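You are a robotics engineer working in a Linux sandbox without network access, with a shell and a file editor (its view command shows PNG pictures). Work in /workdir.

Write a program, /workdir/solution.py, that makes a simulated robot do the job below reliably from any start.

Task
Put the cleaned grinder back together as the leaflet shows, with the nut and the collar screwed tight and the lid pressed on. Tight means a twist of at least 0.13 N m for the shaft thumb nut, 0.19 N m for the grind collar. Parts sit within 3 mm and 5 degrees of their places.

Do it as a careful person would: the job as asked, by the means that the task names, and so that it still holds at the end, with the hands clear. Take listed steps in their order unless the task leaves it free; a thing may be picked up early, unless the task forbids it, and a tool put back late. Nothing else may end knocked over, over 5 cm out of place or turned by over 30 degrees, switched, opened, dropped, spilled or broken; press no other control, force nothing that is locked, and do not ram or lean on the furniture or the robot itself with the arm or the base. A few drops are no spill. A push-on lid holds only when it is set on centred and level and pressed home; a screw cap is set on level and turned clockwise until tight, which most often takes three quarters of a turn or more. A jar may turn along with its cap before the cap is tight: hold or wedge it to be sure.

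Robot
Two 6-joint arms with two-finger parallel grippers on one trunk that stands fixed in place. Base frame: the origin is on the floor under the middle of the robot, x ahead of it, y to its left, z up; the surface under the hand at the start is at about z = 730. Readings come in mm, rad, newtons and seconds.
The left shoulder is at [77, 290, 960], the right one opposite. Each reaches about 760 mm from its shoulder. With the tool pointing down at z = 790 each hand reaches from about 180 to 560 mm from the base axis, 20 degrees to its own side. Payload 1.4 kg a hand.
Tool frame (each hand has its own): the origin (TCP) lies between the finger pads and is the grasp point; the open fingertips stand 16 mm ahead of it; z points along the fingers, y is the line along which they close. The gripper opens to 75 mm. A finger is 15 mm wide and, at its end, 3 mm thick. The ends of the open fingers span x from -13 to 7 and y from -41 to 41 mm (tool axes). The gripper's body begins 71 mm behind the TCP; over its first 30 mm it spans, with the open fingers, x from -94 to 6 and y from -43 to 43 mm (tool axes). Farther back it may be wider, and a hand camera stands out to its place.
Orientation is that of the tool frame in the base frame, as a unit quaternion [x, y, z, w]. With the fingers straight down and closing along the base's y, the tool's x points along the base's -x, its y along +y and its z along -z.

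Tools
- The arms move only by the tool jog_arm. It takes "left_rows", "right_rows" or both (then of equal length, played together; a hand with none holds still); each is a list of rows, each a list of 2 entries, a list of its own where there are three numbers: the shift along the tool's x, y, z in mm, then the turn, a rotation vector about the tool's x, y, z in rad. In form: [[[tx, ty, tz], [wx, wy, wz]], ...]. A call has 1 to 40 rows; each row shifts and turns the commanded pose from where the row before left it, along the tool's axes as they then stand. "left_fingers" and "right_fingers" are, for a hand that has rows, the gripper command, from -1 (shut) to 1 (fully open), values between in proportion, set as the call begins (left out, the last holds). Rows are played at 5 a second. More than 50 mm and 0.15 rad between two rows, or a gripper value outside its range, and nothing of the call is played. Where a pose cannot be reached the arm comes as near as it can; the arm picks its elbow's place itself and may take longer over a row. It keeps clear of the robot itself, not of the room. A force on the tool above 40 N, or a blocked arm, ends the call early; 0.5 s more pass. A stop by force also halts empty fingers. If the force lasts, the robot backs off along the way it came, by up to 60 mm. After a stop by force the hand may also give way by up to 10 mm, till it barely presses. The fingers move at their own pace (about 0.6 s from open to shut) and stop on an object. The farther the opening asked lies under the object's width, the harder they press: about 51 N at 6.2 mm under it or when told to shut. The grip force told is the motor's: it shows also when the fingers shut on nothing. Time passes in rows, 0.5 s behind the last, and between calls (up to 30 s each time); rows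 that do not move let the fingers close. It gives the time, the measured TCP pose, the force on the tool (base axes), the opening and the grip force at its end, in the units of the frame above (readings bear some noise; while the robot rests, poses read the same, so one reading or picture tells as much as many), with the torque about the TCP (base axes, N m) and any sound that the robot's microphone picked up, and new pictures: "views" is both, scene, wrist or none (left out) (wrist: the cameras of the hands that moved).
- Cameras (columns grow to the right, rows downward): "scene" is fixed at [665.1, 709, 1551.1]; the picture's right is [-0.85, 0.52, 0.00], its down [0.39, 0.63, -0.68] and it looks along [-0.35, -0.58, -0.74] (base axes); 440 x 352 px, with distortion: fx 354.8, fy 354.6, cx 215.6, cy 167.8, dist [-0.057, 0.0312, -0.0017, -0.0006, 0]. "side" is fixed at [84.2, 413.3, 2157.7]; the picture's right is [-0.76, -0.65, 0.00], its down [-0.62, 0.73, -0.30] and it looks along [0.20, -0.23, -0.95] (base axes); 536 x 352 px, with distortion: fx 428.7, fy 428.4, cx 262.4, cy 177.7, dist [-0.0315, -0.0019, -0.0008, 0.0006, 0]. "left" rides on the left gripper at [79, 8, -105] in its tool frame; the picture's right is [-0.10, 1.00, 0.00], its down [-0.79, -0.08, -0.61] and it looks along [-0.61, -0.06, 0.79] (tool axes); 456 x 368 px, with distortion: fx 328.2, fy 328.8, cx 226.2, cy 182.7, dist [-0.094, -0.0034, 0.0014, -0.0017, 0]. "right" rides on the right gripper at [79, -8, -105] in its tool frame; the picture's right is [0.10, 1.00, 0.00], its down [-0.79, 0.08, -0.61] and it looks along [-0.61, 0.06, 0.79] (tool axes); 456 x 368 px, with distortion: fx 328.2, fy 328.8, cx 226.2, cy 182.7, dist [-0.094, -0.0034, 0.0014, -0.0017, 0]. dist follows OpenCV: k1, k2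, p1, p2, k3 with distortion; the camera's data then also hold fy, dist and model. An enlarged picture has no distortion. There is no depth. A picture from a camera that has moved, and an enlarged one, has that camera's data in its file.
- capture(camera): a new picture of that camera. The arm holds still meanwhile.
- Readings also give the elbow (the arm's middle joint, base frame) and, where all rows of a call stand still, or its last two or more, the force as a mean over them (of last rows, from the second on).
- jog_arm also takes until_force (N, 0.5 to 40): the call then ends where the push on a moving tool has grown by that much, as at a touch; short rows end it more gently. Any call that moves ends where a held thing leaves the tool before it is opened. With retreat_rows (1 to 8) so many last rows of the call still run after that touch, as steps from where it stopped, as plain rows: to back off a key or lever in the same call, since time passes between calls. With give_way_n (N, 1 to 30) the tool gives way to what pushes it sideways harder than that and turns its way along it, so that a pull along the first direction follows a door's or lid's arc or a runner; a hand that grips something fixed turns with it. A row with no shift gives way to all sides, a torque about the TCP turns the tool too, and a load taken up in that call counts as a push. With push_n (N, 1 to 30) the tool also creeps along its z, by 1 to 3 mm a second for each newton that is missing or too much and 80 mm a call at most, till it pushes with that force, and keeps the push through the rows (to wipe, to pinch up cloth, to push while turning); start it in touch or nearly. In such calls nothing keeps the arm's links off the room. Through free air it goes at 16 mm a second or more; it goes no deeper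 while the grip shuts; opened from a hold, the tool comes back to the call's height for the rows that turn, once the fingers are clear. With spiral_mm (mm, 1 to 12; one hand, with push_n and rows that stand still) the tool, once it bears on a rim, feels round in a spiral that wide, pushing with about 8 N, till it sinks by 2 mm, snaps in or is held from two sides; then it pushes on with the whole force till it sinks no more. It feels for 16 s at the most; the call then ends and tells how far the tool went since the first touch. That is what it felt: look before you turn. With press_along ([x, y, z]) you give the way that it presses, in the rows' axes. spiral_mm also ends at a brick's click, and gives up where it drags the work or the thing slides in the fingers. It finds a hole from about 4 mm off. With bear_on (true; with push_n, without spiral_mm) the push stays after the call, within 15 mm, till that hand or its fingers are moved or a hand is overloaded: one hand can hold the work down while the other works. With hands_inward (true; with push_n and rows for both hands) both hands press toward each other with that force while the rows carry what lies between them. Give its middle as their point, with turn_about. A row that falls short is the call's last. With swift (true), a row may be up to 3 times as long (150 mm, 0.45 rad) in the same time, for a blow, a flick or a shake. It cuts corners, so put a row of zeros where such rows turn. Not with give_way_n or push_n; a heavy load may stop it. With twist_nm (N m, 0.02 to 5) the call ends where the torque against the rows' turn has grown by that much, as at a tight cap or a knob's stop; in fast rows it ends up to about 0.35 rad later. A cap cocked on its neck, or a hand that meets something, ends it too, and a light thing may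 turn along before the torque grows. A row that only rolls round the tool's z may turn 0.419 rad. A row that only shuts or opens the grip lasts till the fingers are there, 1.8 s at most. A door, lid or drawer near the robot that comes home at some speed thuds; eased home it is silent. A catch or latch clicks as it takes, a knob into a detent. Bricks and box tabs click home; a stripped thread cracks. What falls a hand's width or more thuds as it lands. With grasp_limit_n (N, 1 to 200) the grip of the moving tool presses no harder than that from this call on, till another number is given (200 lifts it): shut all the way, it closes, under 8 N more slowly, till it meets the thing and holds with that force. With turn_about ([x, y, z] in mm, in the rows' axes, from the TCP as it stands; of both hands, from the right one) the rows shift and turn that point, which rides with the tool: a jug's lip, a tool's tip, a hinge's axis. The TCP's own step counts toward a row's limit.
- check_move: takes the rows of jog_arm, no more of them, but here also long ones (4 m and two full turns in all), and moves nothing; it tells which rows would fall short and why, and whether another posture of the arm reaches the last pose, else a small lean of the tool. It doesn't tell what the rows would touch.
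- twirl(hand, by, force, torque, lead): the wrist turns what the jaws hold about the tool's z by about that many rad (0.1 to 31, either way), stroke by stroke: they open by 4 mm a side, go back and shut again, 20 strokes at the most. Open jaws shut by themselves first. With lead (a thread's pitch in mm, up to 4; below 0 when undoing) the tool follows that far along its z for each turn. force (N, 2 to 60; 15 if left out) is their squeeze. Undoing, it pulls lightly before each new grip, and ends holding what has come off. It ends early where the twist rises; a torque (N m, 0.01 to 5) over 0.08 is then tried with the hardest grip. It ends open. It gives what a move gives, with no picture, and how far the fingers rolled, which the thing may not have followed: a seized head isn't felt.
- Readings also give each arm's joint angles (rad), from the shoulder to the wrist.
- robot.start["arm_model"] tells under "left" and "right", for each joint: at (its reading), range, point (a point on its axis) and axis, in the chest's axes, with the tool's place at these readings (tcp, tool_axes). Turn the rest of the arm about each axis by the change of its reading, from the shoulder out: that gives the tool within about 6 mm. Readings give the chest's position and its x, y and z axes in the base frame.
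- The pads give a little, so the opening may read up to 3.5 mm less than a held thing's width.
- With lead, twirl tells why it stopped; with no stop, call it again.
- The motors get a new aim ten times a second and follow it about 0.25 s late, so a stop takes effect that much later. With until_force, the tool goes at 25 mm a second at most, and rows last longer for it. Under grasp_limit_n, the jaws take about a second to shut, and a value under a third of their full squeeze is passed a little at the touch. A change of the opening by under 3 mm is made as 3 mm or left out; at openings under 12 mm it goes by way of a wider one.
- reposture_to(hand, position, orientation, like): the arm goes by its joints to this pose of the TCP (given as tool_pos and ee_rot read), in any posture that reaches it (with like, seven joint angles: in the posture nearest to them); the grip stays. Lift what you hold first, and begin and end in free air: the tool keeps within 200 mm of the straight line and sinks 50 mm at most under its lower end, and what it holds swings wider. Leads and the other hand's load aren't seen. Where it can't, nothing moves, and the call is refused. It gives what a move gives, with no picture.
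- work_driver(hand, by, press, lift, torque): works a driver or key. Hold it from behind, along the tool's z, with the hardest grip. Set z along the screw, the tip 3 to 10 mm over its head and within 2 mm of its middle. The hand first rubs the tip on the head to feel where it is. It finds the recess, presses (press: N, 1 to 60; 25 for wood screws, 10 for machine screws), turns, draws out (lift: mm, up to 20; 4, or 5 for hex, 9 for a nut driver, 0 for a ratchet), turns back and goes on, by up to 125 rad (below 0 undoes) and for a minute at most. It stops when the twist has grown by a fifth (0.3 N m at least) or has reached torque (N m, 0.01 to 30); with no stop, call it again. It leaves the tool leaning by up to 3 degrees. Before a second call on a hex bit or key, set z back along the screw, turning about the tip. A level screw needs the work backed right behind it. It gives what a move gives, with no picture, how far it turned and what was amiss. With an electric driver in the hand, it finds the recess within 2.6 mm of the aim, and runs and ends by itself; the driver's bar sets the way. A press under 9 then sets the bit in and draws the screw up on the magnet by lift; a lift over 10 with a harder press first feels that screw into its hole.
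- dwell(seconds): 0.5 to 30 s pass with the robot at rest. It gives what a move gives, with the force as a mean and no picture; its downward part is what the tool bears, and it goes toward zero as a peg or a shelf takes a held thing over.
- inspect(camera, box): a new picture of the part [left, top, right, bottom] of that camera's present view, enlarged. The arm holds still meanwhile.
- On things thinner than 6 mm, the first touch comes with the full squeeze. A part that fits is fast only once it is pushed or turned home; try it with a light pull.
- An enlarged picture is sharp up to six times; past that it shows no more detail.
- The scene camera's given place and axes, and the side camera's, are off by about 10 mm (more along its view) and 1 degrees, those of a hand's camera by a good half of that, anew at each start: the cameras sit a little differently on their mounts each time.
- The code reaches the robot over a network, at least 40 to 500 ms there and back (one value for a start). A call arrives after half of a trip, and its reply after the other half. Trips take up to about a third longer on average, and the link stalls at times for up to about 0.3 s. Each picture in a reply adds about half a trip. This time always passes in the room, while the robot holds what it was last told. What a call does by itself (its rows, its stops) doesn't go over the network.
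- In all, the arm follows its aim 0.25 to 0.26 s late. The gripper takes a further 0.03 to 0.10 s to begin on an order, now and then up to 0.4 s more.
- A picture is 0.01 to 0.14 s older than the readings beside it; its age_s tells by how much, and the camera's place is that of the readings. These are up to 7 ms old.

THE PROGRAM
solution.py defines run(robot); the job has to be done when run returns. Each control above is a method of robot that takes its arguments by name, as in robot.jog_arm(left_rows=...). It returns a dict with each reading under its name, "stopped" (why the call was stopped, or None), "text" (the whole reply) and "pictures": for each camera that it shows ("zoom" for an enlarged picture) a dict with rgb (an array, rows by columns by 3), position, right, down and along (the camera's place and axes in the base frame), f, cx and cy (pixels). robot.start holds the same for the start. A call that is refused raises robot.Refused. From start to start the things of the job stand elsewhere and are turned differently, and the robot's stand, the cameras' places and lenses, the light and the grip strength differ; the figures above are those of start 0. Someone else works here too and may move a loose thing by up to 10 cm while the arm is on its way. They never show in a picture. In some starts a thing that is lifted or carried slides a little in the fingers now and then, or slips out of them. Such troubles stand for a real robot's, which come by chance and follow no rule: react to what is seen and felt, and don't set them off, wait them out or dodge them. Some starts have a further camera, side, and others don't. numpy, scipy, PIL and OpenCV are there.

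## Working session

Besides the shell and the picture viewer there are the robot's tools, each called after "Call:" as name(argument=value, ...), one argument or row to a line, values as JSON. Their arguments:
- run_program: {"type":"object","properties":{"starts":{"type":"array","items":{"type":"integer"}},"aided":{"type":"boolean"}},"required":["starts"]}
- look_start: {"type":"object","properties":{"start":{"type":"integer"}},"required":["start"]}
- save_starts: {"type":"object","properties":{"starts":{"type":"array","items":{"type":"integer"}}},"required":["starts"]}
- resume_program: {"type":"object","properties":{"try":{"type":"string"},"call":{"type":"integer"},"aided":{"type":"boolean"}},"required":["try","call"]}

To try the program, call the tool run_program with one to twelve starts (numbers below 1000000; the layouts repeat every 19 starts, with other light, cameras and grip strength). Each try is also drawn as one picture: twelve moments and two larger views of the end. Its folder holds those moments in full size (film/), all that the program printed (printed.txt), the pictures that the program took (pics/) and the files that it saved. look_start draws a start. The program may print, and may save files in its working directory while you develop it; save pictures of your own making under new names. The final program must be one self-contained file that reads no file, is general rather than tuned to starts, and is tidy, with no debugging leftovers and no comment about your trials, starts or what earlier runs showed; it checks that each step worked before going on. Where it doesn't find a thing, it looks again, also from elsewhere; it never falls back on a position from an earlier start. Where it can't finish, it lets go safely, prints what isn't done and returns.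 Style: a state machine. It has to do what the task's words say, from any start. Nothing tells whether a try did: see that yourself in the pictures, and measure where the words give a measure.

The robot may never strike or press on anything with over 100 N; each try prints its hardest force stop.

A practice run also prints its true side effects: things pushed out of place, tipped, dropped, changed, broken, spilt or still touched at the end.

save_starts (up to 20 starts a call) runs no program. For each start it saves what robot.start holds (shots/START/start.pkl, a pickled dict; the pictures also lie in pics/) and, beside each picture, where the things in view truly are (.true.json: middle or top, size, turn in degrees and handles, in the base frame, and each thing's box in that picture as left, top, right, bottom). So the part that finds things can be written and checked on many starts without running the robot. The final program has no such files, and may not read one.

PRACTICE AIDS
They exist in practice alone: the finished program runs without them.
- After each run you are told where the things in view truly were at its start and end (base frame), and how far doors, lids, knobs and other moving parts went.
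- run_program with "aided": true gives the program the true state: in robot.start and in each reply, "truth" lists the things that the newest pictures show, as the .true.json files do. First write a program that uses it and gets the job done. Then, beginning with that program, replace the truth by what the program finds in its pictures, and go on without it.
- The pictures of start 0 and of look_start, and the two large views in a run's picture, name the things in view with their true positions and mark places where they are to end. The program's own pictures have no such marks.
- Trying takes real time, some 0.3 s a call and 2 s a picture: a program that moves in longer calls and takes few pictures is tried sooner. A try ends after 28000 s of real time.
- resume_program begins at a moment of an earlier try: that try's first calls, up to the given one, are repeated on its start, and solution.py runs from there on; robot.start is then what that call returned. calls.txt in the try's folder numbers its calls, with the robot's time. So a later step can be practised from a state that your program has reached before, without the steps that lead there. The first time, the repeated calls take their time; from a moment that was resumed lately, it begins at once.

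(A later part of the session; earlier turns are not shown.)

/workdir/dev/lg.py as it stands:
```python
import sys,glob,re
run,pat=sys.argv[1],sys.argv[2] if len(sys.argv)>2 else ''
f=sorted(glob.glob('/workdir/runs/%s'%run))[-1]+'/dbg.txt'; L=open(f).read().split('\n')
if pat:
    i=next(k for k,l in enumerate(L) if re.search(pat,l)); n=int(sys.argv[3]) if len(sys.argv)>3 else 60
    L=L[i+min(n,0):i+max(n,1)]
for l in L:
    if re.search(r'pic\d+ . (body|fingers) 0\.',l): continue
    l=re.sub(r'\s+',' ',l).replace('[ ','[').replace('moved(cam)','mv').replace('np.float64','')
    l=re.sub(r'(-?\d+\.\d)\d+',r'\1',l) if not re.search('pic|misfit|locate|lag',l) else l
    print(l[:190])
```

Call:
run_program(
  starts=[25,28,39,40,45,31,36,51,41,46],
  aided=true,
)

```text
start 25: the program ran to its end; ended at 1238 s after 954 calls; force stops 1, the hardest at 40 N; side effects: gr sweeper is still touched; picture: runs/051_start25/film.png
truly, at the start (base frame, mm): blue grinder body middle [536.0, -187.0, 822.0], turned -54.0 degrees; catch cup middle [344.0, 59.0, 769.0], turned 174.0 degrees; grinder chute middle [236.0, -113.0, 750.0], turned -88.0 degrees; brass sweeper middle [287.0, 251.0, 746.0], turned -81.0 degrees; cone burr middle [232.0, 196.0, 745.0], turned -6.0 degrees; white spacer middle [380.0, 270.0, 750.0], turned -90.0 degrees; carrier spring middle [446.0, 70.0, 747.0], turned 45.0 degrees; carrier spring middle [304.0, 124.0, 747.0], turned -141.0 degrees; carrier spring middle [358.0, 0.0, 747.0], turned 41.0 degrees; red burr carrier middle [410.0, 166.0, 752.0], turned -18.0 degrees; ring burr middle [529.0, 235.0, 751.0], turned 44.0 degrees; orange bean guard middle [282.0, -363.0, 755.0], turned -144.0 degrees; blue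 hopper middle [349.0, -457.0, 758.0], turned -18.0 degrees; rubber bellows middle [458.0, -341.0, 759.0], turned 171.0 degrees; shaft thumb nut middle [287.0, 396.0, 736.0], turned -26.0 degrees; grind collar middle [358.0, -198.0, 762.0], turned -76.0 degrees
truly, at the end (base frame, mm): blue grinder body middle [536.0, -187.0, 822.0], turned -54.0 degrees; catch cup middle [494.0, -218.0, 792.0], turned 127.0 degrees; grinder chute middle [511.0, -205.0, 846.0], turned -54.0 degrees; brass sweeper middle [372.0, 430.0, 976.0], turned -67.0 degrees; cone burr middle [232.0, 196.0, 745.0], turned -6.0 degrees; white spacer middle [380.0, 270.0, 750.0], turned -90.0 degrees; carrier spring middle [446.0, 70.0, 747.0], turned 45.0 degrees; carrier spring middle [304.0, 124.0, 747.0], turned -141.0 degrees; carrier spring middle [358.0, 0.0, 747.0], turned 41.0 degrees; red burr carrier middle [410.0, 166.0, 752.0], turned -18.0 degrees; ring burr middle [529.0, 235.0, 751.0], turned 44.0 degrees; orange bean guard middle [282.0, -363.0, 755.0], turned -144.0 degrees; blue hopper middle [349.0, -457.0, 758.0], turned -18.0 degrees; rubber bellows middle [458.0, -341.0, 759.0], turned 171.0 degrees; shaft thumb nut middle [287.0, 396.0, 736.0], turned -26.0 degrees; grind collar middle [358.0, -198.0, 762.0], turned -76.0 degrees
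! cup: the cup cannot be seated as it is held [c87 t129 r298]
! sweeper: the sweeper is not where it was [c168 t246 r429]
! sweeper: the sweeper is not where it was [c193 t280 r464]
! sweeper: not found: sweeper [c273 t371 r653]
! sweeper: not found: sweeper [c354 t472 r812]
! sweeper: not found: sweeper [c432 t552 r930]
! sweeper: not found: sweeper [c508 t658 r1097]
! sweeper: not found: sweeper [c583 t759 r1255]
! sweeper: not found: sweeper [c658 t852 r1407]
! sweeper: not found: sweeper [c735 t951 r1588]
! sweeper: not found: sweeper [c809 t1048 r1776]
! sweeper: not found: sweeper [c879 t1137 r1957]
! sweeper: not found: sweeper [c952 t1231 r2136]
give_up 2 [c952 t1231 r2136]
finish 2 [c952 t1231 r2136]
[c954 t1238 r2143]

start 28: the program ran to its end; ended at 1431 s after 1029 calls; force stops 0; side effects: none; picture: runs/051_start28/film.png
truly, at the start (base frame, mm): blue grinder body middle [427.0, -105.0, 827.0], turned -90.0 degrees; catch cup middle [373.0, 54.0, 769.0], turned 101.0 degrees; grinder chute middle [277.0, 129.0, 755.0], turned 22.0 degrees; brass sweeper middle [317.0, 382.0, 736.0], turned -91.0 degrees; cone burr middle [270.0, 322.0, 738.0], turned 90.0 degrees; white spacer middle [430.0, 270.0, 750.0], turned -90.0 degrees; carrier spring middle [486.0, 38.0, 747.0], turned 138.0 degrees; carrier spring middle [443.0, -19.0, 747.0], turned 92.0 degrees; carrier spring middle [395.0, 128.0, 747.0], turned -54.0 degrees; red burr carrier middle [501.0, 134.0, 752.0], turned 65.0 degrees; ring burr middle [275.0, 185.0, 747.0], turned 178.0 degrees; orange bean guard middle [564.0, -485.0, 755.0], turned 152.0 degrees; blue hopper middle [331.0, -398.0, 758.0], turned -61.0 degrees; rubber bellows middle [618.0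, -252.0, 757.0], turned -179.0 degrees; shaft thumb nut middle [296.0, 278.0, 746.0], turned 81.0 degrees; grind collar middle [365.0, -255.0, 762.0], turned -90.0 degrees
truly, at the end (base frame, mm): blue grinder body middle [427.0, -105.0, 827.0], turned -90.0 degrees; catch cup middle [377.0, -105.0, 793.0], turned 127.0 degrees; grinder chute middle [394.0, -104.0, 848.0], turned -90.0 degrees; brass sweeper middle [465.0, -105.0, 876.0], turned -166.0 degrees; cone burr middle [465.0, -104.0, 890.0], turned 104.0 degrees; white spacer middle [465.0, -105.0, 901.0], turned -138.0 degrees; carrier spring middle [447.0, -75.0, 877.0], turned 110.0 degrees; carrier spring middle [500.0, -105.0, 877.0], turned -169.0 degrees; carrier spring middle [448.0, -135.0, 877.0], turned -102.0 degrees; red burr carrier middle [462.0, -100.0, 888.0], turned 30.0 degrees; ring burr middle [465.0, -104.0, 894.0], turned 32.0 degrees; orange bean guard middle [465.0, -105.0, 924.0], turned -165.0 degrees; blue hopper middle [464.0, -105.0, 937.0], turned -8.0 degrees; rubber bellows middle [464.0, -105.0, 968.0], turned -156.0 degrees; shaft thumb nut middle [465.0, -105.0, 909.0], turned 32.0 degrees; grind collar middle [465.0, -105.0, 905.0], turned -64.0 degrees
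! cup: the left arm cannot reach there [c148 t231 r502]
! sweeper: the sweeper is not where it was [c232 t345 r630]
! ring: no clear way for the right arm [c672 t976 r1699]
PULL hand 3.3 bellows 4.0
finish 16 [c1027 t1424 r2690]
[c1029 t1431 r2694]

start 39: the program ran to its end; ended at 1712 s after 989 calls; force stops 0; side effects: none; picture: runs/051_start39/film.png
truly, at the start (base frame, mm): blue grinder body middle [506.0, -80.0, 827.0], turned 85.0 degrees; catch cup middle [453.0, 53.0, 769.0], turned -115.0 degrees; grinder chute middle [649.0, 15.0, 757.0], turned -4.0 degrees; brass sweeper middle [427.0, 218.0, 746.0], turned -147.0 degrees; cone burr middle [379.0, 394.0, 738.0], turned -122.0 degrees; white spacer middle [477.0, 319.0, 750.0], turned -90.0 degrees; carrier spring middle [550.0, 28.0, 747.0], turned 59.0 degrees; carrier spring middle [520.0, 150.0, 747.0], turned 94.0 degrees; carrier spring middle [555.0, 172.0, 747.0], turned 82.0 degrees; red burr carrier middle [598.0, 114.0, 752.0], turned -90.0 degrees; ring burr middle [629.0, 206.0, 751.0], turned 149.0 degrees; orange bean guard middle [327.0, -365.0, 752.0], turned -28.0 degrees; blue hopper middle [496.0, -428.0, 758.0], turned 83.0 degrees; rubber bellows middle [639.0, -256.0, 759.0], turned -32.0 degrees; shaft thumb nut middle [537.0, 375.0, 736.0], turned -30.0 degrees; grind collar middle [498.0, -232.0, 762.0], turned 31.0 degrees
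truly, at the end (base frame, mm): blue grinder body middle [506.0, -80.0, 827.0], turned 85.0 degrees; catch cup middle [556.0, -84.0, 793.0], turned -135.0 degrees; grinder chute middle [539.0, -83.0, 848.0], turned 85.0 degrees; brass sweeper middle [468.0, -76.0, 876.0], turned -156.0 degrees; cone burr middle [468.0, -76.0, 890.0], turned -177.0 degrees; white spacer middle [468.0, -77.0, 901.0], turned -126.0 degrees; carrier spring middle [489.0, -48.0, 877.0], turned 40.0 degrees; carrier spring middle [482.0, -107.0, 877.0], turned 85.0 degrees; red burr carrier middle [470.0, -81.0, 888.0], turned -155.0 degrees; ring burr middle [467.0, -76.0, 894.0], turned 122.0 degrees; orange bean guard middle [468.0, -77.0, 923.0], turned 117.0 degrees; blue hopper middle [467.0, -77.0, 937.0], turned 132.0 degrees; rubber bellows middle [467.0, -77.0, 968.0], turned -9.0 degrees; shaft thumb nut middle [468.0, -76.0, 909.0], turned -161.0 degrees; grind collar middle [468.0, -76.0, 904.0], turned -133.0 degrees; walnut bellows lid middle [467.0, -77.0, 991.0], turned -168.0 degrees
! chute: no room to draw the chute away [c124 t251 r602]
PULL hand 1.7 bellows 3.0
finish 16 [c986 t1704 r3343]
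[c989 t1712 r3347]

start 40: the program ran to its end; ended at 1475 s after 966 calls; force stops 0; side effects: none; picture: runs/051_start40/film.png
truly, at the start (base frame, mm): blue grinder body middle [336.0, -18.0, 822.0], turned -105.0 degrees; catch cup middle [499.0, 49.0, 769.0], turned -75.0 degrees; grinder chute middle [257.0, 111.0, 741.0], turned -151.0 degrees; brass sweeper middle [609.0, 326.0, 746.0], turned 51.0 degrees; cone burr middle [598.0, 236.0, 748.0], turned -168.0 degrees; white spacer middle [430.0, 370.0, 750.0], turned -90.0 degrees; carrier spring middle [426.0, 240.0, 747.0], turned 47.0 degrees; carrier spring middle [488.0, 166.0, 747.0], turned -54.0 degrees; carrier spring middle [435.0, 164.0, 747.0], turned -15.0 degrees; red burr carrier middle [550.0, 165.0, 752.0], turned -90.0 degrees; ring burr middle [482.0, 381.0, 751.0], turned 176.0 degrees; orange bean guard middle [603.0, -283.0, 755.0], turned -24.0 degrees; blue hopper middle [324.0, -309.0, 758.0], turned -168.0 degrees; rubber bellows middle [479.0, -175.0, 759.0], turned 61.0 degrees; shaft thumb nut middle [547.0, 401.0, 746.0], turned -128.0 degrees; grind collar middle [365.0, -155.0, 762.0], turned -90.0 degrees
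truly, at the end (base frame, mm): blue grinder body middle [335.0, -17.0, 822.0], turned -105.0 degrees; catch cup middle [288.0, -4.0, 785.0], turned -64.0 degrees; grinder chute middle [302.0, -9.0, 841.0], turned -105.0 degrees; brass sweeper middle [368.0, -26.0, 874.0], turned -1.0 degrees; cone burr middle [367.0, -27.0, 888.0], turned 148.0 degrees; white spacer middle [367.0, -26.0, 898.0], turned -153.0 degrees; carrier spring middle [401.0, -35.0, 877.0], turned -56.0 degrees; carrier spring middle [359.0, 7.0, 873.0], turned -39.0 degrees; carrier spring middle [343.0, -51.0, 873.0], turned -31.0 degrees; red burr carrier middle [372.0, -28.0, 886.0], turned -106.0 degrees; ring burr middle [366.0, -26.0, 891.0], turned 112.0 degrees; orange bean guard middle [365.0, -26.0, 921.0], turned 20.0 degrees; blue hopper middle [364.0, -26.0, 935.0], turned -118.0 degrees; rubber bellows middle [361.0, -25.0, 966.0], turned 93.0 degrees; shaft thumb nut middle [366.0, -26.0, 906.0], turned 159.0 degrees; grind collar middle [366.0, -26.0, 902.0], turned -129.0 degrees
PULL hand 3.8 bellows 5.0
finish 16 [c965 t1472 r2894]
[c966 t1475 r2896]

start 45: the program ran to its end; ended at 1821 s after 1158 calls; force stops 0; side effects: none; picture: runs/051_start45/film.png
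truly, at the start (base frame, mm): blue grinder body middle [313.0, -20.0, 827.0], turned -91.0 degrees; catch cup middle [318.0, 86.0, 769.0], turned -47.0 degrees; grinder chute middle [207.0, 203.0, 757.0], turned 138.0 degrees; brass sweeper middle [211.0, 424.0, 736.0], turned 117.0 degrees; cone burr middle [363.0, 276.0, 748.0], turned -31.0 degrees; white spacer middle [325.0, 355.0, 750.0], turned -91.0 degrees; carrier spring middle [417.0, 77.0, 747.0], turned -23.0 degrees; carrier spring middle [279.0, 237.0, 747.0], turned 149.0 degrees; carrier spring middle [391.0, 110.0, 747.0], turned 26.0 degrees; red burr carrier middle [349.0, 179.0, 752.0], turned -88.0 degrees; ring burr middle [349.0, 426.0, 741.0], turned -57.0 degrees; orange bean guard middle [182.0, -314.0, 755.0], turned -90.0 degrees; blue hopper middle [266.0, -391.0, 758.0], turned 19.0 degrees; rubber bellows middle [419.0, -241.0, 759.0], turned -74.0 degrees; shaft thumb nut middle [422.0, 291.0, 746.0], turned -173.0 degrees; grind collar middle [280.0, -165.0, 762.0], turned 176.0 degrees
truly, at the end (base frame, mm): blue grinder body middle [313.0, -20.0, 827.0], turned -91.0 degrees; catch cup middle [262.0, -18.0, 793.0], turned -113.0 degrees; grinder chute middle [280.0, -19.0, 848.0], turned -91.0 degrees; brass sweeper middle [351.0, -20.0, 876.0], turned 103.0 degrees; cone burr middle [350.0, -20.0, 890.0], turned -77.0 degrees; white spacer middle [351.0, -20.0, 901.0], turned -153.0 degrees; carrier spring middle [385.0, -21.0, 877.0], turned -102.0 degrees; carrier spring middle [335.0, 10.0, 877.0], turned 102.0 degrees; carrier spring middle [333.0, -50.0, 877.0], turned 36.0 degrees; red burr carrier middle [356.0, -20.0, 888.0], turned -93.0 degrees; ring burr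 middle [351.0, -20.0, 894.0], turned -164.0 degrees; orange bean guard middle [350.0, -21.0, 923.0], turned -32.0 degrees; blue hopper middle [351.0, -20.0, 937.0], turned 75.0 degrees; rubber bellows middle [350.0, -19.0, 968.0], turned -52.0 degrees; shaft thumb nut middle [351.0, -20.0, 909.0], turned 128.0 degrees; grind collar middle [351.0, -20.0, 904.0], turned 42.0 degrees
! collar: the left arm was stopped: stopped in row 7 (left hand): the held thing left the tool; the  [c688 t1125 r2047]
! guard: the guard does not go in [c963 t1527 r2865]
PULL hand 4.2 bellows 5.0
finish 16 [c1157 t1817 r3427]
[c1158 t1821 r3430]

start 31: the program ran to its end; ended at 1738 s after 984 calls; force stops 0; side effects: none; picture: runs/051_start31/film.png
truly, at the start (base frame, mm): blue grinder body middle [282.0, -138.0, 827.0], turned 86.0 degrees; catch cup middle [332.0, 129.0, 769.0], turned 171.0 degrees; grinder chute middle [178.0, -26.0, 741.0], turned -30.0 degrees; brass sweeper middle [426.0, 234.0, 746.0], turned 159.0 degrees; cone burr middle [337.0, 191.0, 748.0], turned -176.0 degrees; white spacer middle [336.0, 267.0, 750.0], turned -90.0 degrees; carrier spring middle [306.0, 38.0, 747.0], turned 119.0 degrees; carrier spring middle [408.0, -20.0, 747.0], turned -32.0 degrees; carrier spring middle [294.0, 76.0, 747.0], turned 162.0 degrees; red burr carrier middle [452.0, 78.0, 752.0], turned -54.0 degrees; ring burr middle [381.0, 323.0, 748.0], turned 98.0 degrees; orange bean guard middle [186.0, -364.0, 752.0], turned 139.0 degrees; blue hopper middle [314.0, -540.0, 755.0], turned -31.0 degrees; rubber bellows middle [486.0, -256.0, 759.0], turned 64.0 degrees; shaft thumb nut middle [200.0, 197.0, 746.0], turned 97.0 degrees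; grind collar middle [272.0, -258.0, 762.0], turned -90.0 degrees
truly, at the end (base frame, mm): blue grinder body middle [282.0, -138.0, 827.0], turned 86.0 degrees; catch cup middle [332.0, -141.0, 793.0], turned 135.0 degrees; grinder chute middle [314.0, -141.0, 848.0], turned 86.0 degrees; brass sweeper middle [243.0, -135.0, 876.0], turned 115.0 degrees; cone burr middle [244.0, -135.0, 890.0], turned 145.0 degrees; white spacer middle [243.0, -136.0, 901.0], turned -157.0 degrees; carrier spring middle [259.0, -167.0, 877.0], turned 100.0 degrees; carrier spring middle [263.0, -107.0, 877.0], turned -49.0 degrees; carrier spring middle [209.0, -133.0, 877.0], turned 128.0 degrees; red burr carrier middle [246.0, -131.0, 888.0], turned -34.0 degrees; ring burr middle [243.0, -135.0, 894.0], turned 26.0 degrees; orange bean guard middle [243.0, -136.0, 924.0], turned -80.0 degrees; blue hopper middle [243.0, -136.0, 937.0], turned 54.0 degrees; rubber bellows middle [242.0, -136.0, 968.0], turned 111.0 degrees; shaft thumb nut middle [244.0, -136.0, 909.0], turned 132.0 degrees; grind collar middle [244.0, -136.0, 905.0], turned -66.0 degrees
! hopper: the right arm was stopped: stopped in row 1 (right hand): the held thing left the tool; th [c845 t1549 r2893]
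PULL hand 2.1 bellows 3.0
finish 16 [c982 t1730 r3213]
[c984 t1738 r3217]

start 36: the program ran to its end; ended at 1420 s after 999 calls; force stops 1, the hardest at 41 N; side effects: none; picture: runs/051_start36/film.png
truly, at the start (base frame, mm): blue grinder body middle [488.0, -37.0, 827.0], turned -122.0 degrees; catch cup middle [322.0, 85.0, 769.0], turned 72.0 degrees; grinder chute middle [218.0, 66.0, 755.0], turned 37.0 degrees; brass sweeper middle [241.0, 283.0, 746.0], turned 46.0 degrees; cone burr middle [273.0, 431.0, 744.0], turned 136.0 degrees; white spacer middle [370.0, 374.0, 750.0], turned -90.0 degrees; carrier spring middle [478.0, 98.0, 747.0], turned 102.0 degrees; carrier spring middle [449.0, 69.0, 747.0], turned 99.0 degrees; carrier spring middle [331.0, 203.0, 747.0], turned -156.0 degrees; red burr carrier middle [492.0, 170.0, 752.0], turned -90.0 degrees; ring burr middle [512.0, 259.0, 751.0], turned 165.0 degrees; orange bean guard middle [322.0, -285.0, 755.0], turned 116.0 degrees; blue hopper middle [416.0, -393.0, 758.0], turned -117.0 degrees; rubber bellows middle [417.0, -227.0, 759.0], turned -111.0 degrees; shaft thumb nut middle [429.0, 342.0, 746.0], turned -120.0 degrees; grind collar middle [309.0, -152.0, 762.0], turned -90.0 degrees
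truly, at the end (base frame, mm): blue grinder body middle [488.0, -37.0, 827.0], turned -123.0 degrees; catch cup middle [441.0, -11.0, 797.0], turned 81.0 degrees; grinder chute middle [464.0, -17.0, 850.0], turned -123.0 degrees; brass sweeper middle [527.0, -54.0, 873.0], turned -19.0 degrees; cone burr middle [528.0, -53.0, 887.0], turned 6.0 degrees; white spacer middle [530.0, -53.0, 898.0], turned -144.0 degrees; carrier spring middle [528.0, -20.0, 871.0], turned 138.0 degrees; carrier spring middle [556.0, -73.0, 871.0], turned 147.0 degrees; carrier spring middle [496.0, -70.0, 879.0], turned 164.0 degrees; red burr carrier middle [533.0, -56.0, 884.0], turned -122.0 degrees; ring burr middle [529.0, -52.0, 890.0], turned 137.0 degrees; orange bean guard middle [533.0, -51.0, 920.0], turned 115.0 degrees; blue hopper middle [533.0, -50.0, 933.0], turned -79.0 degrees; rubber bellows middle [536.0, -48.0, 964.0], turned -88.0 degrees; shaft thumb nut middle [530.0, -52.0, 905.0], turned 167.0 degrees; grind collar middle [530.0, -52.0, 901.0], turned 92.0 degrees
PULL hand 0.2 bellows 0.0
finish 16 [c997 t1414 r2915]
[c999 t1420 r2919]

start 51: the program ran to its end; ended at 1964 s after 1077 calls; force stops 0; side effects: none; picture: runs/051_start51/film.png
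truly, at the start (base frame, mm): blue grinder body middle [433.0, 23.0, 827.0], turned 87.0 degrees; catch cup middle [276.0, 141.0, 769.0], turned 115.0 degrees; grinder chute middle [208.0, 222.0, 757.0], turned 9.0 degrees; brass sweeper middle [193.0, 393.0, 746.0], turned 53.0 degrees; cone burr middle [347.0, 430.0, 743.0], turned -149.0 degrees; white spacer middle [330.0, 370.0, 750.0], turned -90.0 degrees; carrier spring middle [395.0, 222.0, 747.0], turned 169.0 degrees; carrier spring middle [348.0, 254.0, 747.0], turned -2.0 degrees; carrier spring middle [358.0, 209.0, 747.0], turned -15.0 degrees; red burr carrier middle [451.0, 141.0, 752.0], turned -1.0 degrees; ring burr middle [518.0, 302.0, 749.0], turned -85.0 degrees; orange bean guard middle [408.0, -419.0, 755.0], turned 64.0 degrees; blue hopper middle [283.0, -291.0, 758.0], turned 169.0 degrees; rubber bellows middle [504.0, -103.0, 759.0], turned -167.0 degrees; shaft thumb nut middle [444.0, 333.0, 746.0], turned 73.0 degrees; grind collar middle [292.0, -177.0, 762.0], turned -71.0 degrees
truly, at the end (base frame, mm): blue grinder body middle [433.0, 23.0, 827.0], turned 86.0 degrees; catch cup middle [483.0, 20.0, 793.0], turned 127.0 degrees; grinder chute middle [466.0, 21.0, 848.0], turned 86.0 degrees; brass sweeper middle [395.0, 26.0, 876.0], turned 86.0 degrees; cone burr middle [395.0, 26.0, 890.0], turned 86.0 degrees; white spacer middle [395.0, 26.0, 901.0], turned -138.0 degrees; carrier spring middle [360.0, 28.0, 877.0], turned 104.0 degrees; carrier spring middle [414.0, 55.0, 877.0], turned -51.0 degrees; carrier spring middle [411.0, -5.0, 877.0], turned -33.0 degrees; red burr carrier middle [397.0, 30.0, 888.0], turned -31.0 degrees; ring burr middle [394.0, 26.0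, 894.0], turned -125.0 degrees; orange bean guard middle [395.0, 26.0, 923.0], turned 122.0 degrees; blue hopper middle [394.0, 26.0, 937.0], turned 137.0 degrees; rubber bellows middle [394.0, 25.0, 968.0], turned -152.0 degrees; shaft thumb nut middle [395.0, 26.0, 909.0], turned 25.0 degrees; grind collar middle [395.0, 26.0, 904.0], turned 132.0 degrees
! hopper: the right arm was stopped: stopped in row 5 (right hand): the held thing left the tool; th [c829 t1449 r2648]
! hopper: the right arm was stopped: stopped in row 4 (right hand): the held thing left the tool; th [c849 t1475 r2665]
! hopper: the right arm was stopped: stopped in row 1 (right hand): the held thing left the tool; th [c874 t1507 r2687]
! lid: the lid is not where it was [c976 t1716 r3005]
PULL hand 3.6 bellows 5.0
finish 16 [c1075 t1956 r3346]
[c1077 t1964 r3350]

start 41: the program ran to its end; ended at 1475 s after 939 calls; force stops 0; side effects: none; picture: runs/051_start41/film.png
truly, at the start (base frame, mm): blue grinder body middle [286.0, 77.0, 822.0], turned -86.0 degrees; catch cup middle [345.0, 211.0, 769.0], turned 178.0 degrees; grinder chute middle [260.0, 258.0, 757.0], turned 22.0 degrees; brass sweeper middle [311.0, 603.0, 736.0], turned 32.0 degrees; cone burr middle [230.0, 364.0, 744.0], turned -80.0 degrees; white spacer middle [380.0, 470.0, 750.0], turned -90.0 degrees; carrier spring middle [446.0, 339.0, 747.0], turned -164.0 degrees; carrier spring middle [434.0, 221.0, 747.0], turned 31.0 degrees; carrier spring middle [499.0, 285.0, 747.0], turned 176.0 degrees; red burr carrier middle [487.0, 222.0, 752.0], turned -89.0 degrees; ring burr middle [436.0, 512.0, 751.0], turned 156.0 degrees; orange bean guard middle [546.0, -207.0, 755.0], turned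 74.0 degrees; blue hopper middle [307.0, -318.0, 758.0], turned -91.0 degrees; rubber bellows middle [413.0, -107.0, 759.0], turned 75.0 degrees; shaft thumb nut middle [341.0, 422.0, 746.0], turned 95.0 degrees; grind collar middle [462.0, 14.0, 762.0], turned 60.0 degrees
truly, at the end (base frame, mm): blue grinder body middle [286.0, 77.0, 822.0], turned -86.0 degrees; catch cup middle [237.0, 74.0, 785.0], turned -154.0 degrees; grinder chute middle [252.0, 75.0, 841.0], turned -86.0 degrees; brass sweeper middle [320.0, 80.0, 874.0], turned -86.0 degrees; cone burr middle [319.0, 79.0, 888.0], turned -38.0 degrees; white spacer middle [319.0, 79.0, 898.0], turned -164.0 degrees; carrier spring middle [354.0, 82.0, 877.0], turned 100.0 degrees; carrier spring middle [304.0, 49.0, 873.0], turned 31.0 degrees; carrier spring middle [300.0, 108.0, 873.0], turned -170.0 degrees; red burr carrier middle [324.0, 80.0, 886.0], turned -83.0 degrees; ring burr middle [317.0, 80.0, 891.0], turned 76.0 degrees; orange bean guard middle [317.0, 80.0, 921.0], turned 108.0 degrees; blue hopper middle [316.0, 80.0, 934.0], turned -32.0 degrees; rubber bellows middle [314.0, 80.0, 965.0], turned 76.0 degrees; shaft thumb nut middle [318.0, 80.0, 906.0], turned 26.0 degrees; grind collar middle [318.0, 80.0, 902.0], turned -94.0 degrees
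PULL hand 4.0 bellows 6.0
finish 16 [c938 t1472 r2603]
[c939 t1475 r2604]

start 46: the program ran to its end; ended at 1951 s after 1169 calls; force stops 0; side effects: none; picture: runs/051_start46/film.png
truly, at the start (base frame, mm): blue grinder body middle [567.0, -31.0, 822.0], turned 8.0 degrees; catch cup middle [494.0, 117.0, 769.0], turned 87.0 degrees; grinder chute middle [226.0, 22.0, 755.0], turned 134.0 degrees; brass sweeper middle [231.0, 357.0, 743.0], turned -121.0 degrees; cone burr middle [439.0, 322.0, 748.0], turned -63.0 degrees; white spacer middle [380.0, 420.0, 750.0], turned -90.0 degrees; carrier spring middle [380.0, 173.0, 747.0], turned -120.0 degrees; carrier spring middle [319.0, 229.0, 747.0], turned 142.0 degrees; carrier spring middle [425.0, 198.0, 747.0], turned -99.0 degrees; red burr carrier middle [487.0, 234.0, 752.0], turned -84.0 degrees; ring burr middle [438.0, 490.0, 741.0], turned -110.0 degrees; orange bean guard middle [393.0, -228.0, 755.0], turned 13.0 degrees; blue hopper middle [241.0, -233.0, 758.0], turned -170.0 degrees; rubber bellows middle [409.0, -78.0, 759.0], turned -114.0 degrees; shaft thumb nut middle [244.0, 438.0, 746.0], turned -176.0 degrees; grind collar middle [306.0, -134.0, 762.0], turned -12.0 degrees
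truly, at the end (base frame, mm): blue grinder body middle [566.0, -30.0, 822.0], turned 7.0 degrees; catch cup middle [569.0, -80.0, 788.0], turned 94.0 degrees; grinder chute middle [573.0, -62.0, 843.0], turned 7.0 degrees; brass sweeper middle [567.0, 9.0, 871.0], turned 142.0 degrees; cone burr middle [570.0, 9.0, 885.0], turned -80.0 degrees; carrier spring middle [541.0, -13.0, 875.0], turned -128.0 degrees; carrier spring middle [564.0, 43.0, 872.0], turned 101.0 degrees; carrier spring middle [600.0, -5.0, 868.0], turned -90.0 degrees; red burr carrier middle [575.0, 7.0, 882.0], turned -112.0 degrees; ring burr middle [571.0, 10.0, 888.0], turned 176.0 degrees; orange bean guard middle [574.0, 9.0, 918.0], turned 46.0 degrees; blue hopper middle [576.0, 10.0, 932.0], turned -116.0 degrees; rubber bellows middle [579.0, 11.0, 962.0], turned -90.0 degrees; shaft thumb nut middle [572.0, 9.0, 903.0], turned 164.0 degrees; grind collar middle [571.0, 9.0, 899.0], turned -4.0 degrees; walnut bellows lid middle [583.0, 12.0, 986.0], turned 76.0 degrees
! ring: the left arm was stopped: stopped in row 5 (left hand): the held thing left the tool; the  [c755 t1274 r2294]
PULL hand -0.0 bellows 1.0
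finish 16 [c1168 t1947 r3732]
[c1169 t1951 r3734]
```

```bash
cd /workdir && python dev/lg.py 051_start25 '== fetch sweeper' 75 | cut -c1-220
```

```text
== fetch sweeper [c163 t235 r420]
 plan_grasp 0.1s ('right', 1.8, 17.2, 31.2, 'pitch 30/30', 'pad [0. 0. 9.6]')
 pic28 r sweeper FAIL mv [0. 0. 0.] err [-53.8 26.1 0.1] tilt 0.1/0
 pic29 r sweeper FAIL mv [0. 0. 0.] err [-53.8 26.1 0.1] tilt 0.1/0
! sweeper: the sweeper is not where it was [c168 t246 r429]
 File "solution.py", line 2879, in fetch
 self.take(part, grasp, onward)
 ~~~~~~~~~^^^^^^^^^^^^^^^^^^^^^
 File "solution.py", line 1991, in take
 grasp = self.close_on(part, grasp, lambda arms: self.plan_grasp(part, part.frame, arms, onward))
 File "solution.py", line 1976, in close_on
 raise Lost(part)

SETBACK 2 call 168
Setback: the sweeper is not where it was.
== recover sweeper [c168 t246 r429]
== search sweeper [c170 t249 r431]
 locate sweeper 0.00 shown 0.0 at None 0.0s
 peer [285. 255. 748.] left [c177 t258 r439]
 locate sweeper 0.73 shown 1.9 at [330. 215. 746.] 0.3s
 peer [330. 215. 746.] left [c183 t263 r445]
 locate sweeper 0.45 shown 4.3 at [330. 225. 746.] 0.5s
== fetch sweeper [c183 t263 r447]
 plan_grasp 1.0s None
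 stages {(0.0, 0.0, 1.0): 0.0, (0.0, 0.0, -1.0): 30.0} 0.1s
 plan_grasp 1.1s ('left', 43.4, 39.6, 53.6, 'pitch 14/165', 'pad [0. 0. 1.2]')
 pic30 l sweeper 0.67/242 mv [1.8 -1.3 0.7] err [-8.5 2.5 -1.7] tilt 179.4/0
 plan_grasp 0.5s ('left', 43.4, 39.6, 53.6, 'pitch 14/165', 'pad [0. 0. 1.2]')
 grip ((53.6),) -> 53.2 read-aim [1.1 -1.1 1.6]
 grip ((53.6),) -> 53.2 read-aim [1.0 -1.0 1.0]
 settle miss [-0.6 0.0 -0.3 ] bias [-0.5 0.6 -0.6]
 grip ((44.6),) -> 44.1 read-aim [0.1 0.1 1.9]
 settle miss [0.2 -1.2 -1.1] bias [-0.5 0.6 -0.6]
 [193 jog_arm] stops so far: 1, the hardest at 40 N | stopped in row 1 (left hand): the force on the tool passed its limit at 40 N (the readings are from after the stop); the commanded pose 
 grip (0, 200) -> 16.6 read-aim [0. 0. 0.]
! sweeper: the sweeper is not where it was [c193 t280 r464]
 File "solution.py", line 2879, in fetch
 self.take(part, grasp, onward)
 ~~~~~~~~~^^^^^^^^^^^^^^^^^^^^^
 File "solution.py", line 1994, in take
 raise Setback(f"the fingers missed the {part.kind}") if part.holder else Lost(part)

SETBACK 3 call 193
Setback: the sweeper is not where it was.
== recover sweeper [c193 t280 r464]
== search sweeper [c195 t282 r467]
 locate sweeper 0.00 shown 0.0 at None 0.0s
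 peer [320. 230. 748.] left [c202 t285 r475]
 locate sweeper 0.26 shown 0.2 at [360. 220. 746.] 1.7s
 peer [360. 220. 746.] left [c208 t292 r487]
 locate sweeper 0.23 shown 3.5 at [365. 230. 746.] 2.3s
 peer [215. 290. 748.] left [c214 t299 r503]
 locate sweeper 0.20 shown 0.4 at [200. 240. 736.] 3.1s
 peer [465. 170. 748.] left [c219 t306 r522]
 locate sweeper 0.46 shown 0.9 at [530. 130. 746.] 2.7s
 peer [530. 130. 746.] left [c224 t313 r534]
 locate sweeper 0.33 shown 0.8 at [560. 125. 736.] 3.5s
 peer [560. 125. 736.] left [c229 t320 r552]
 locate sweeper 0.23 shown 2.4 at [565. 130. 736.] 3.5s
 peer [315. 110. 748.] left [c234 t328 r571]
 locate sweeper 0.20 shown 0.4 at [200. 240. 736.] 3.8s
 peer [430. -515. 748.] right [c239 t336 r592]
 locate sweeper 0.20 shown 0.4 at [200. 240. 736.] 1.0s
 peer [265. -275. 748.] right [c245 t342 r603]
 locate sweeper 0.20 shown 0.4 at [200. 240. 736.] 1.3s
 peer [250. -505. 748.] right [c251 t348 r614]
 locate sweeper 0.20 shown 0.4 at [200. 240. 736.] 0.1s
 peer [210. -390. 748.] right [c257 t354 r624]
 locate sweeper 0.20 shown 0.4 at [200. 240. 736.] 0.1s
 peer [595. -545. 748.] right [c262 t358 r631]
 locate sweeper 0.20 shown 0.4 at [200. 240. 736.] 0.1s
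 peer [225. 415. 748.] left [c267 t364 r639]
 locate sweeper 0.35 shown 1.4 at [230. 435. 736.] 2.1s
 peer [230. 435. 736.] left [c273 t371 r653]
! sweeper: not found: sweeper [c273 t371 r653]
```

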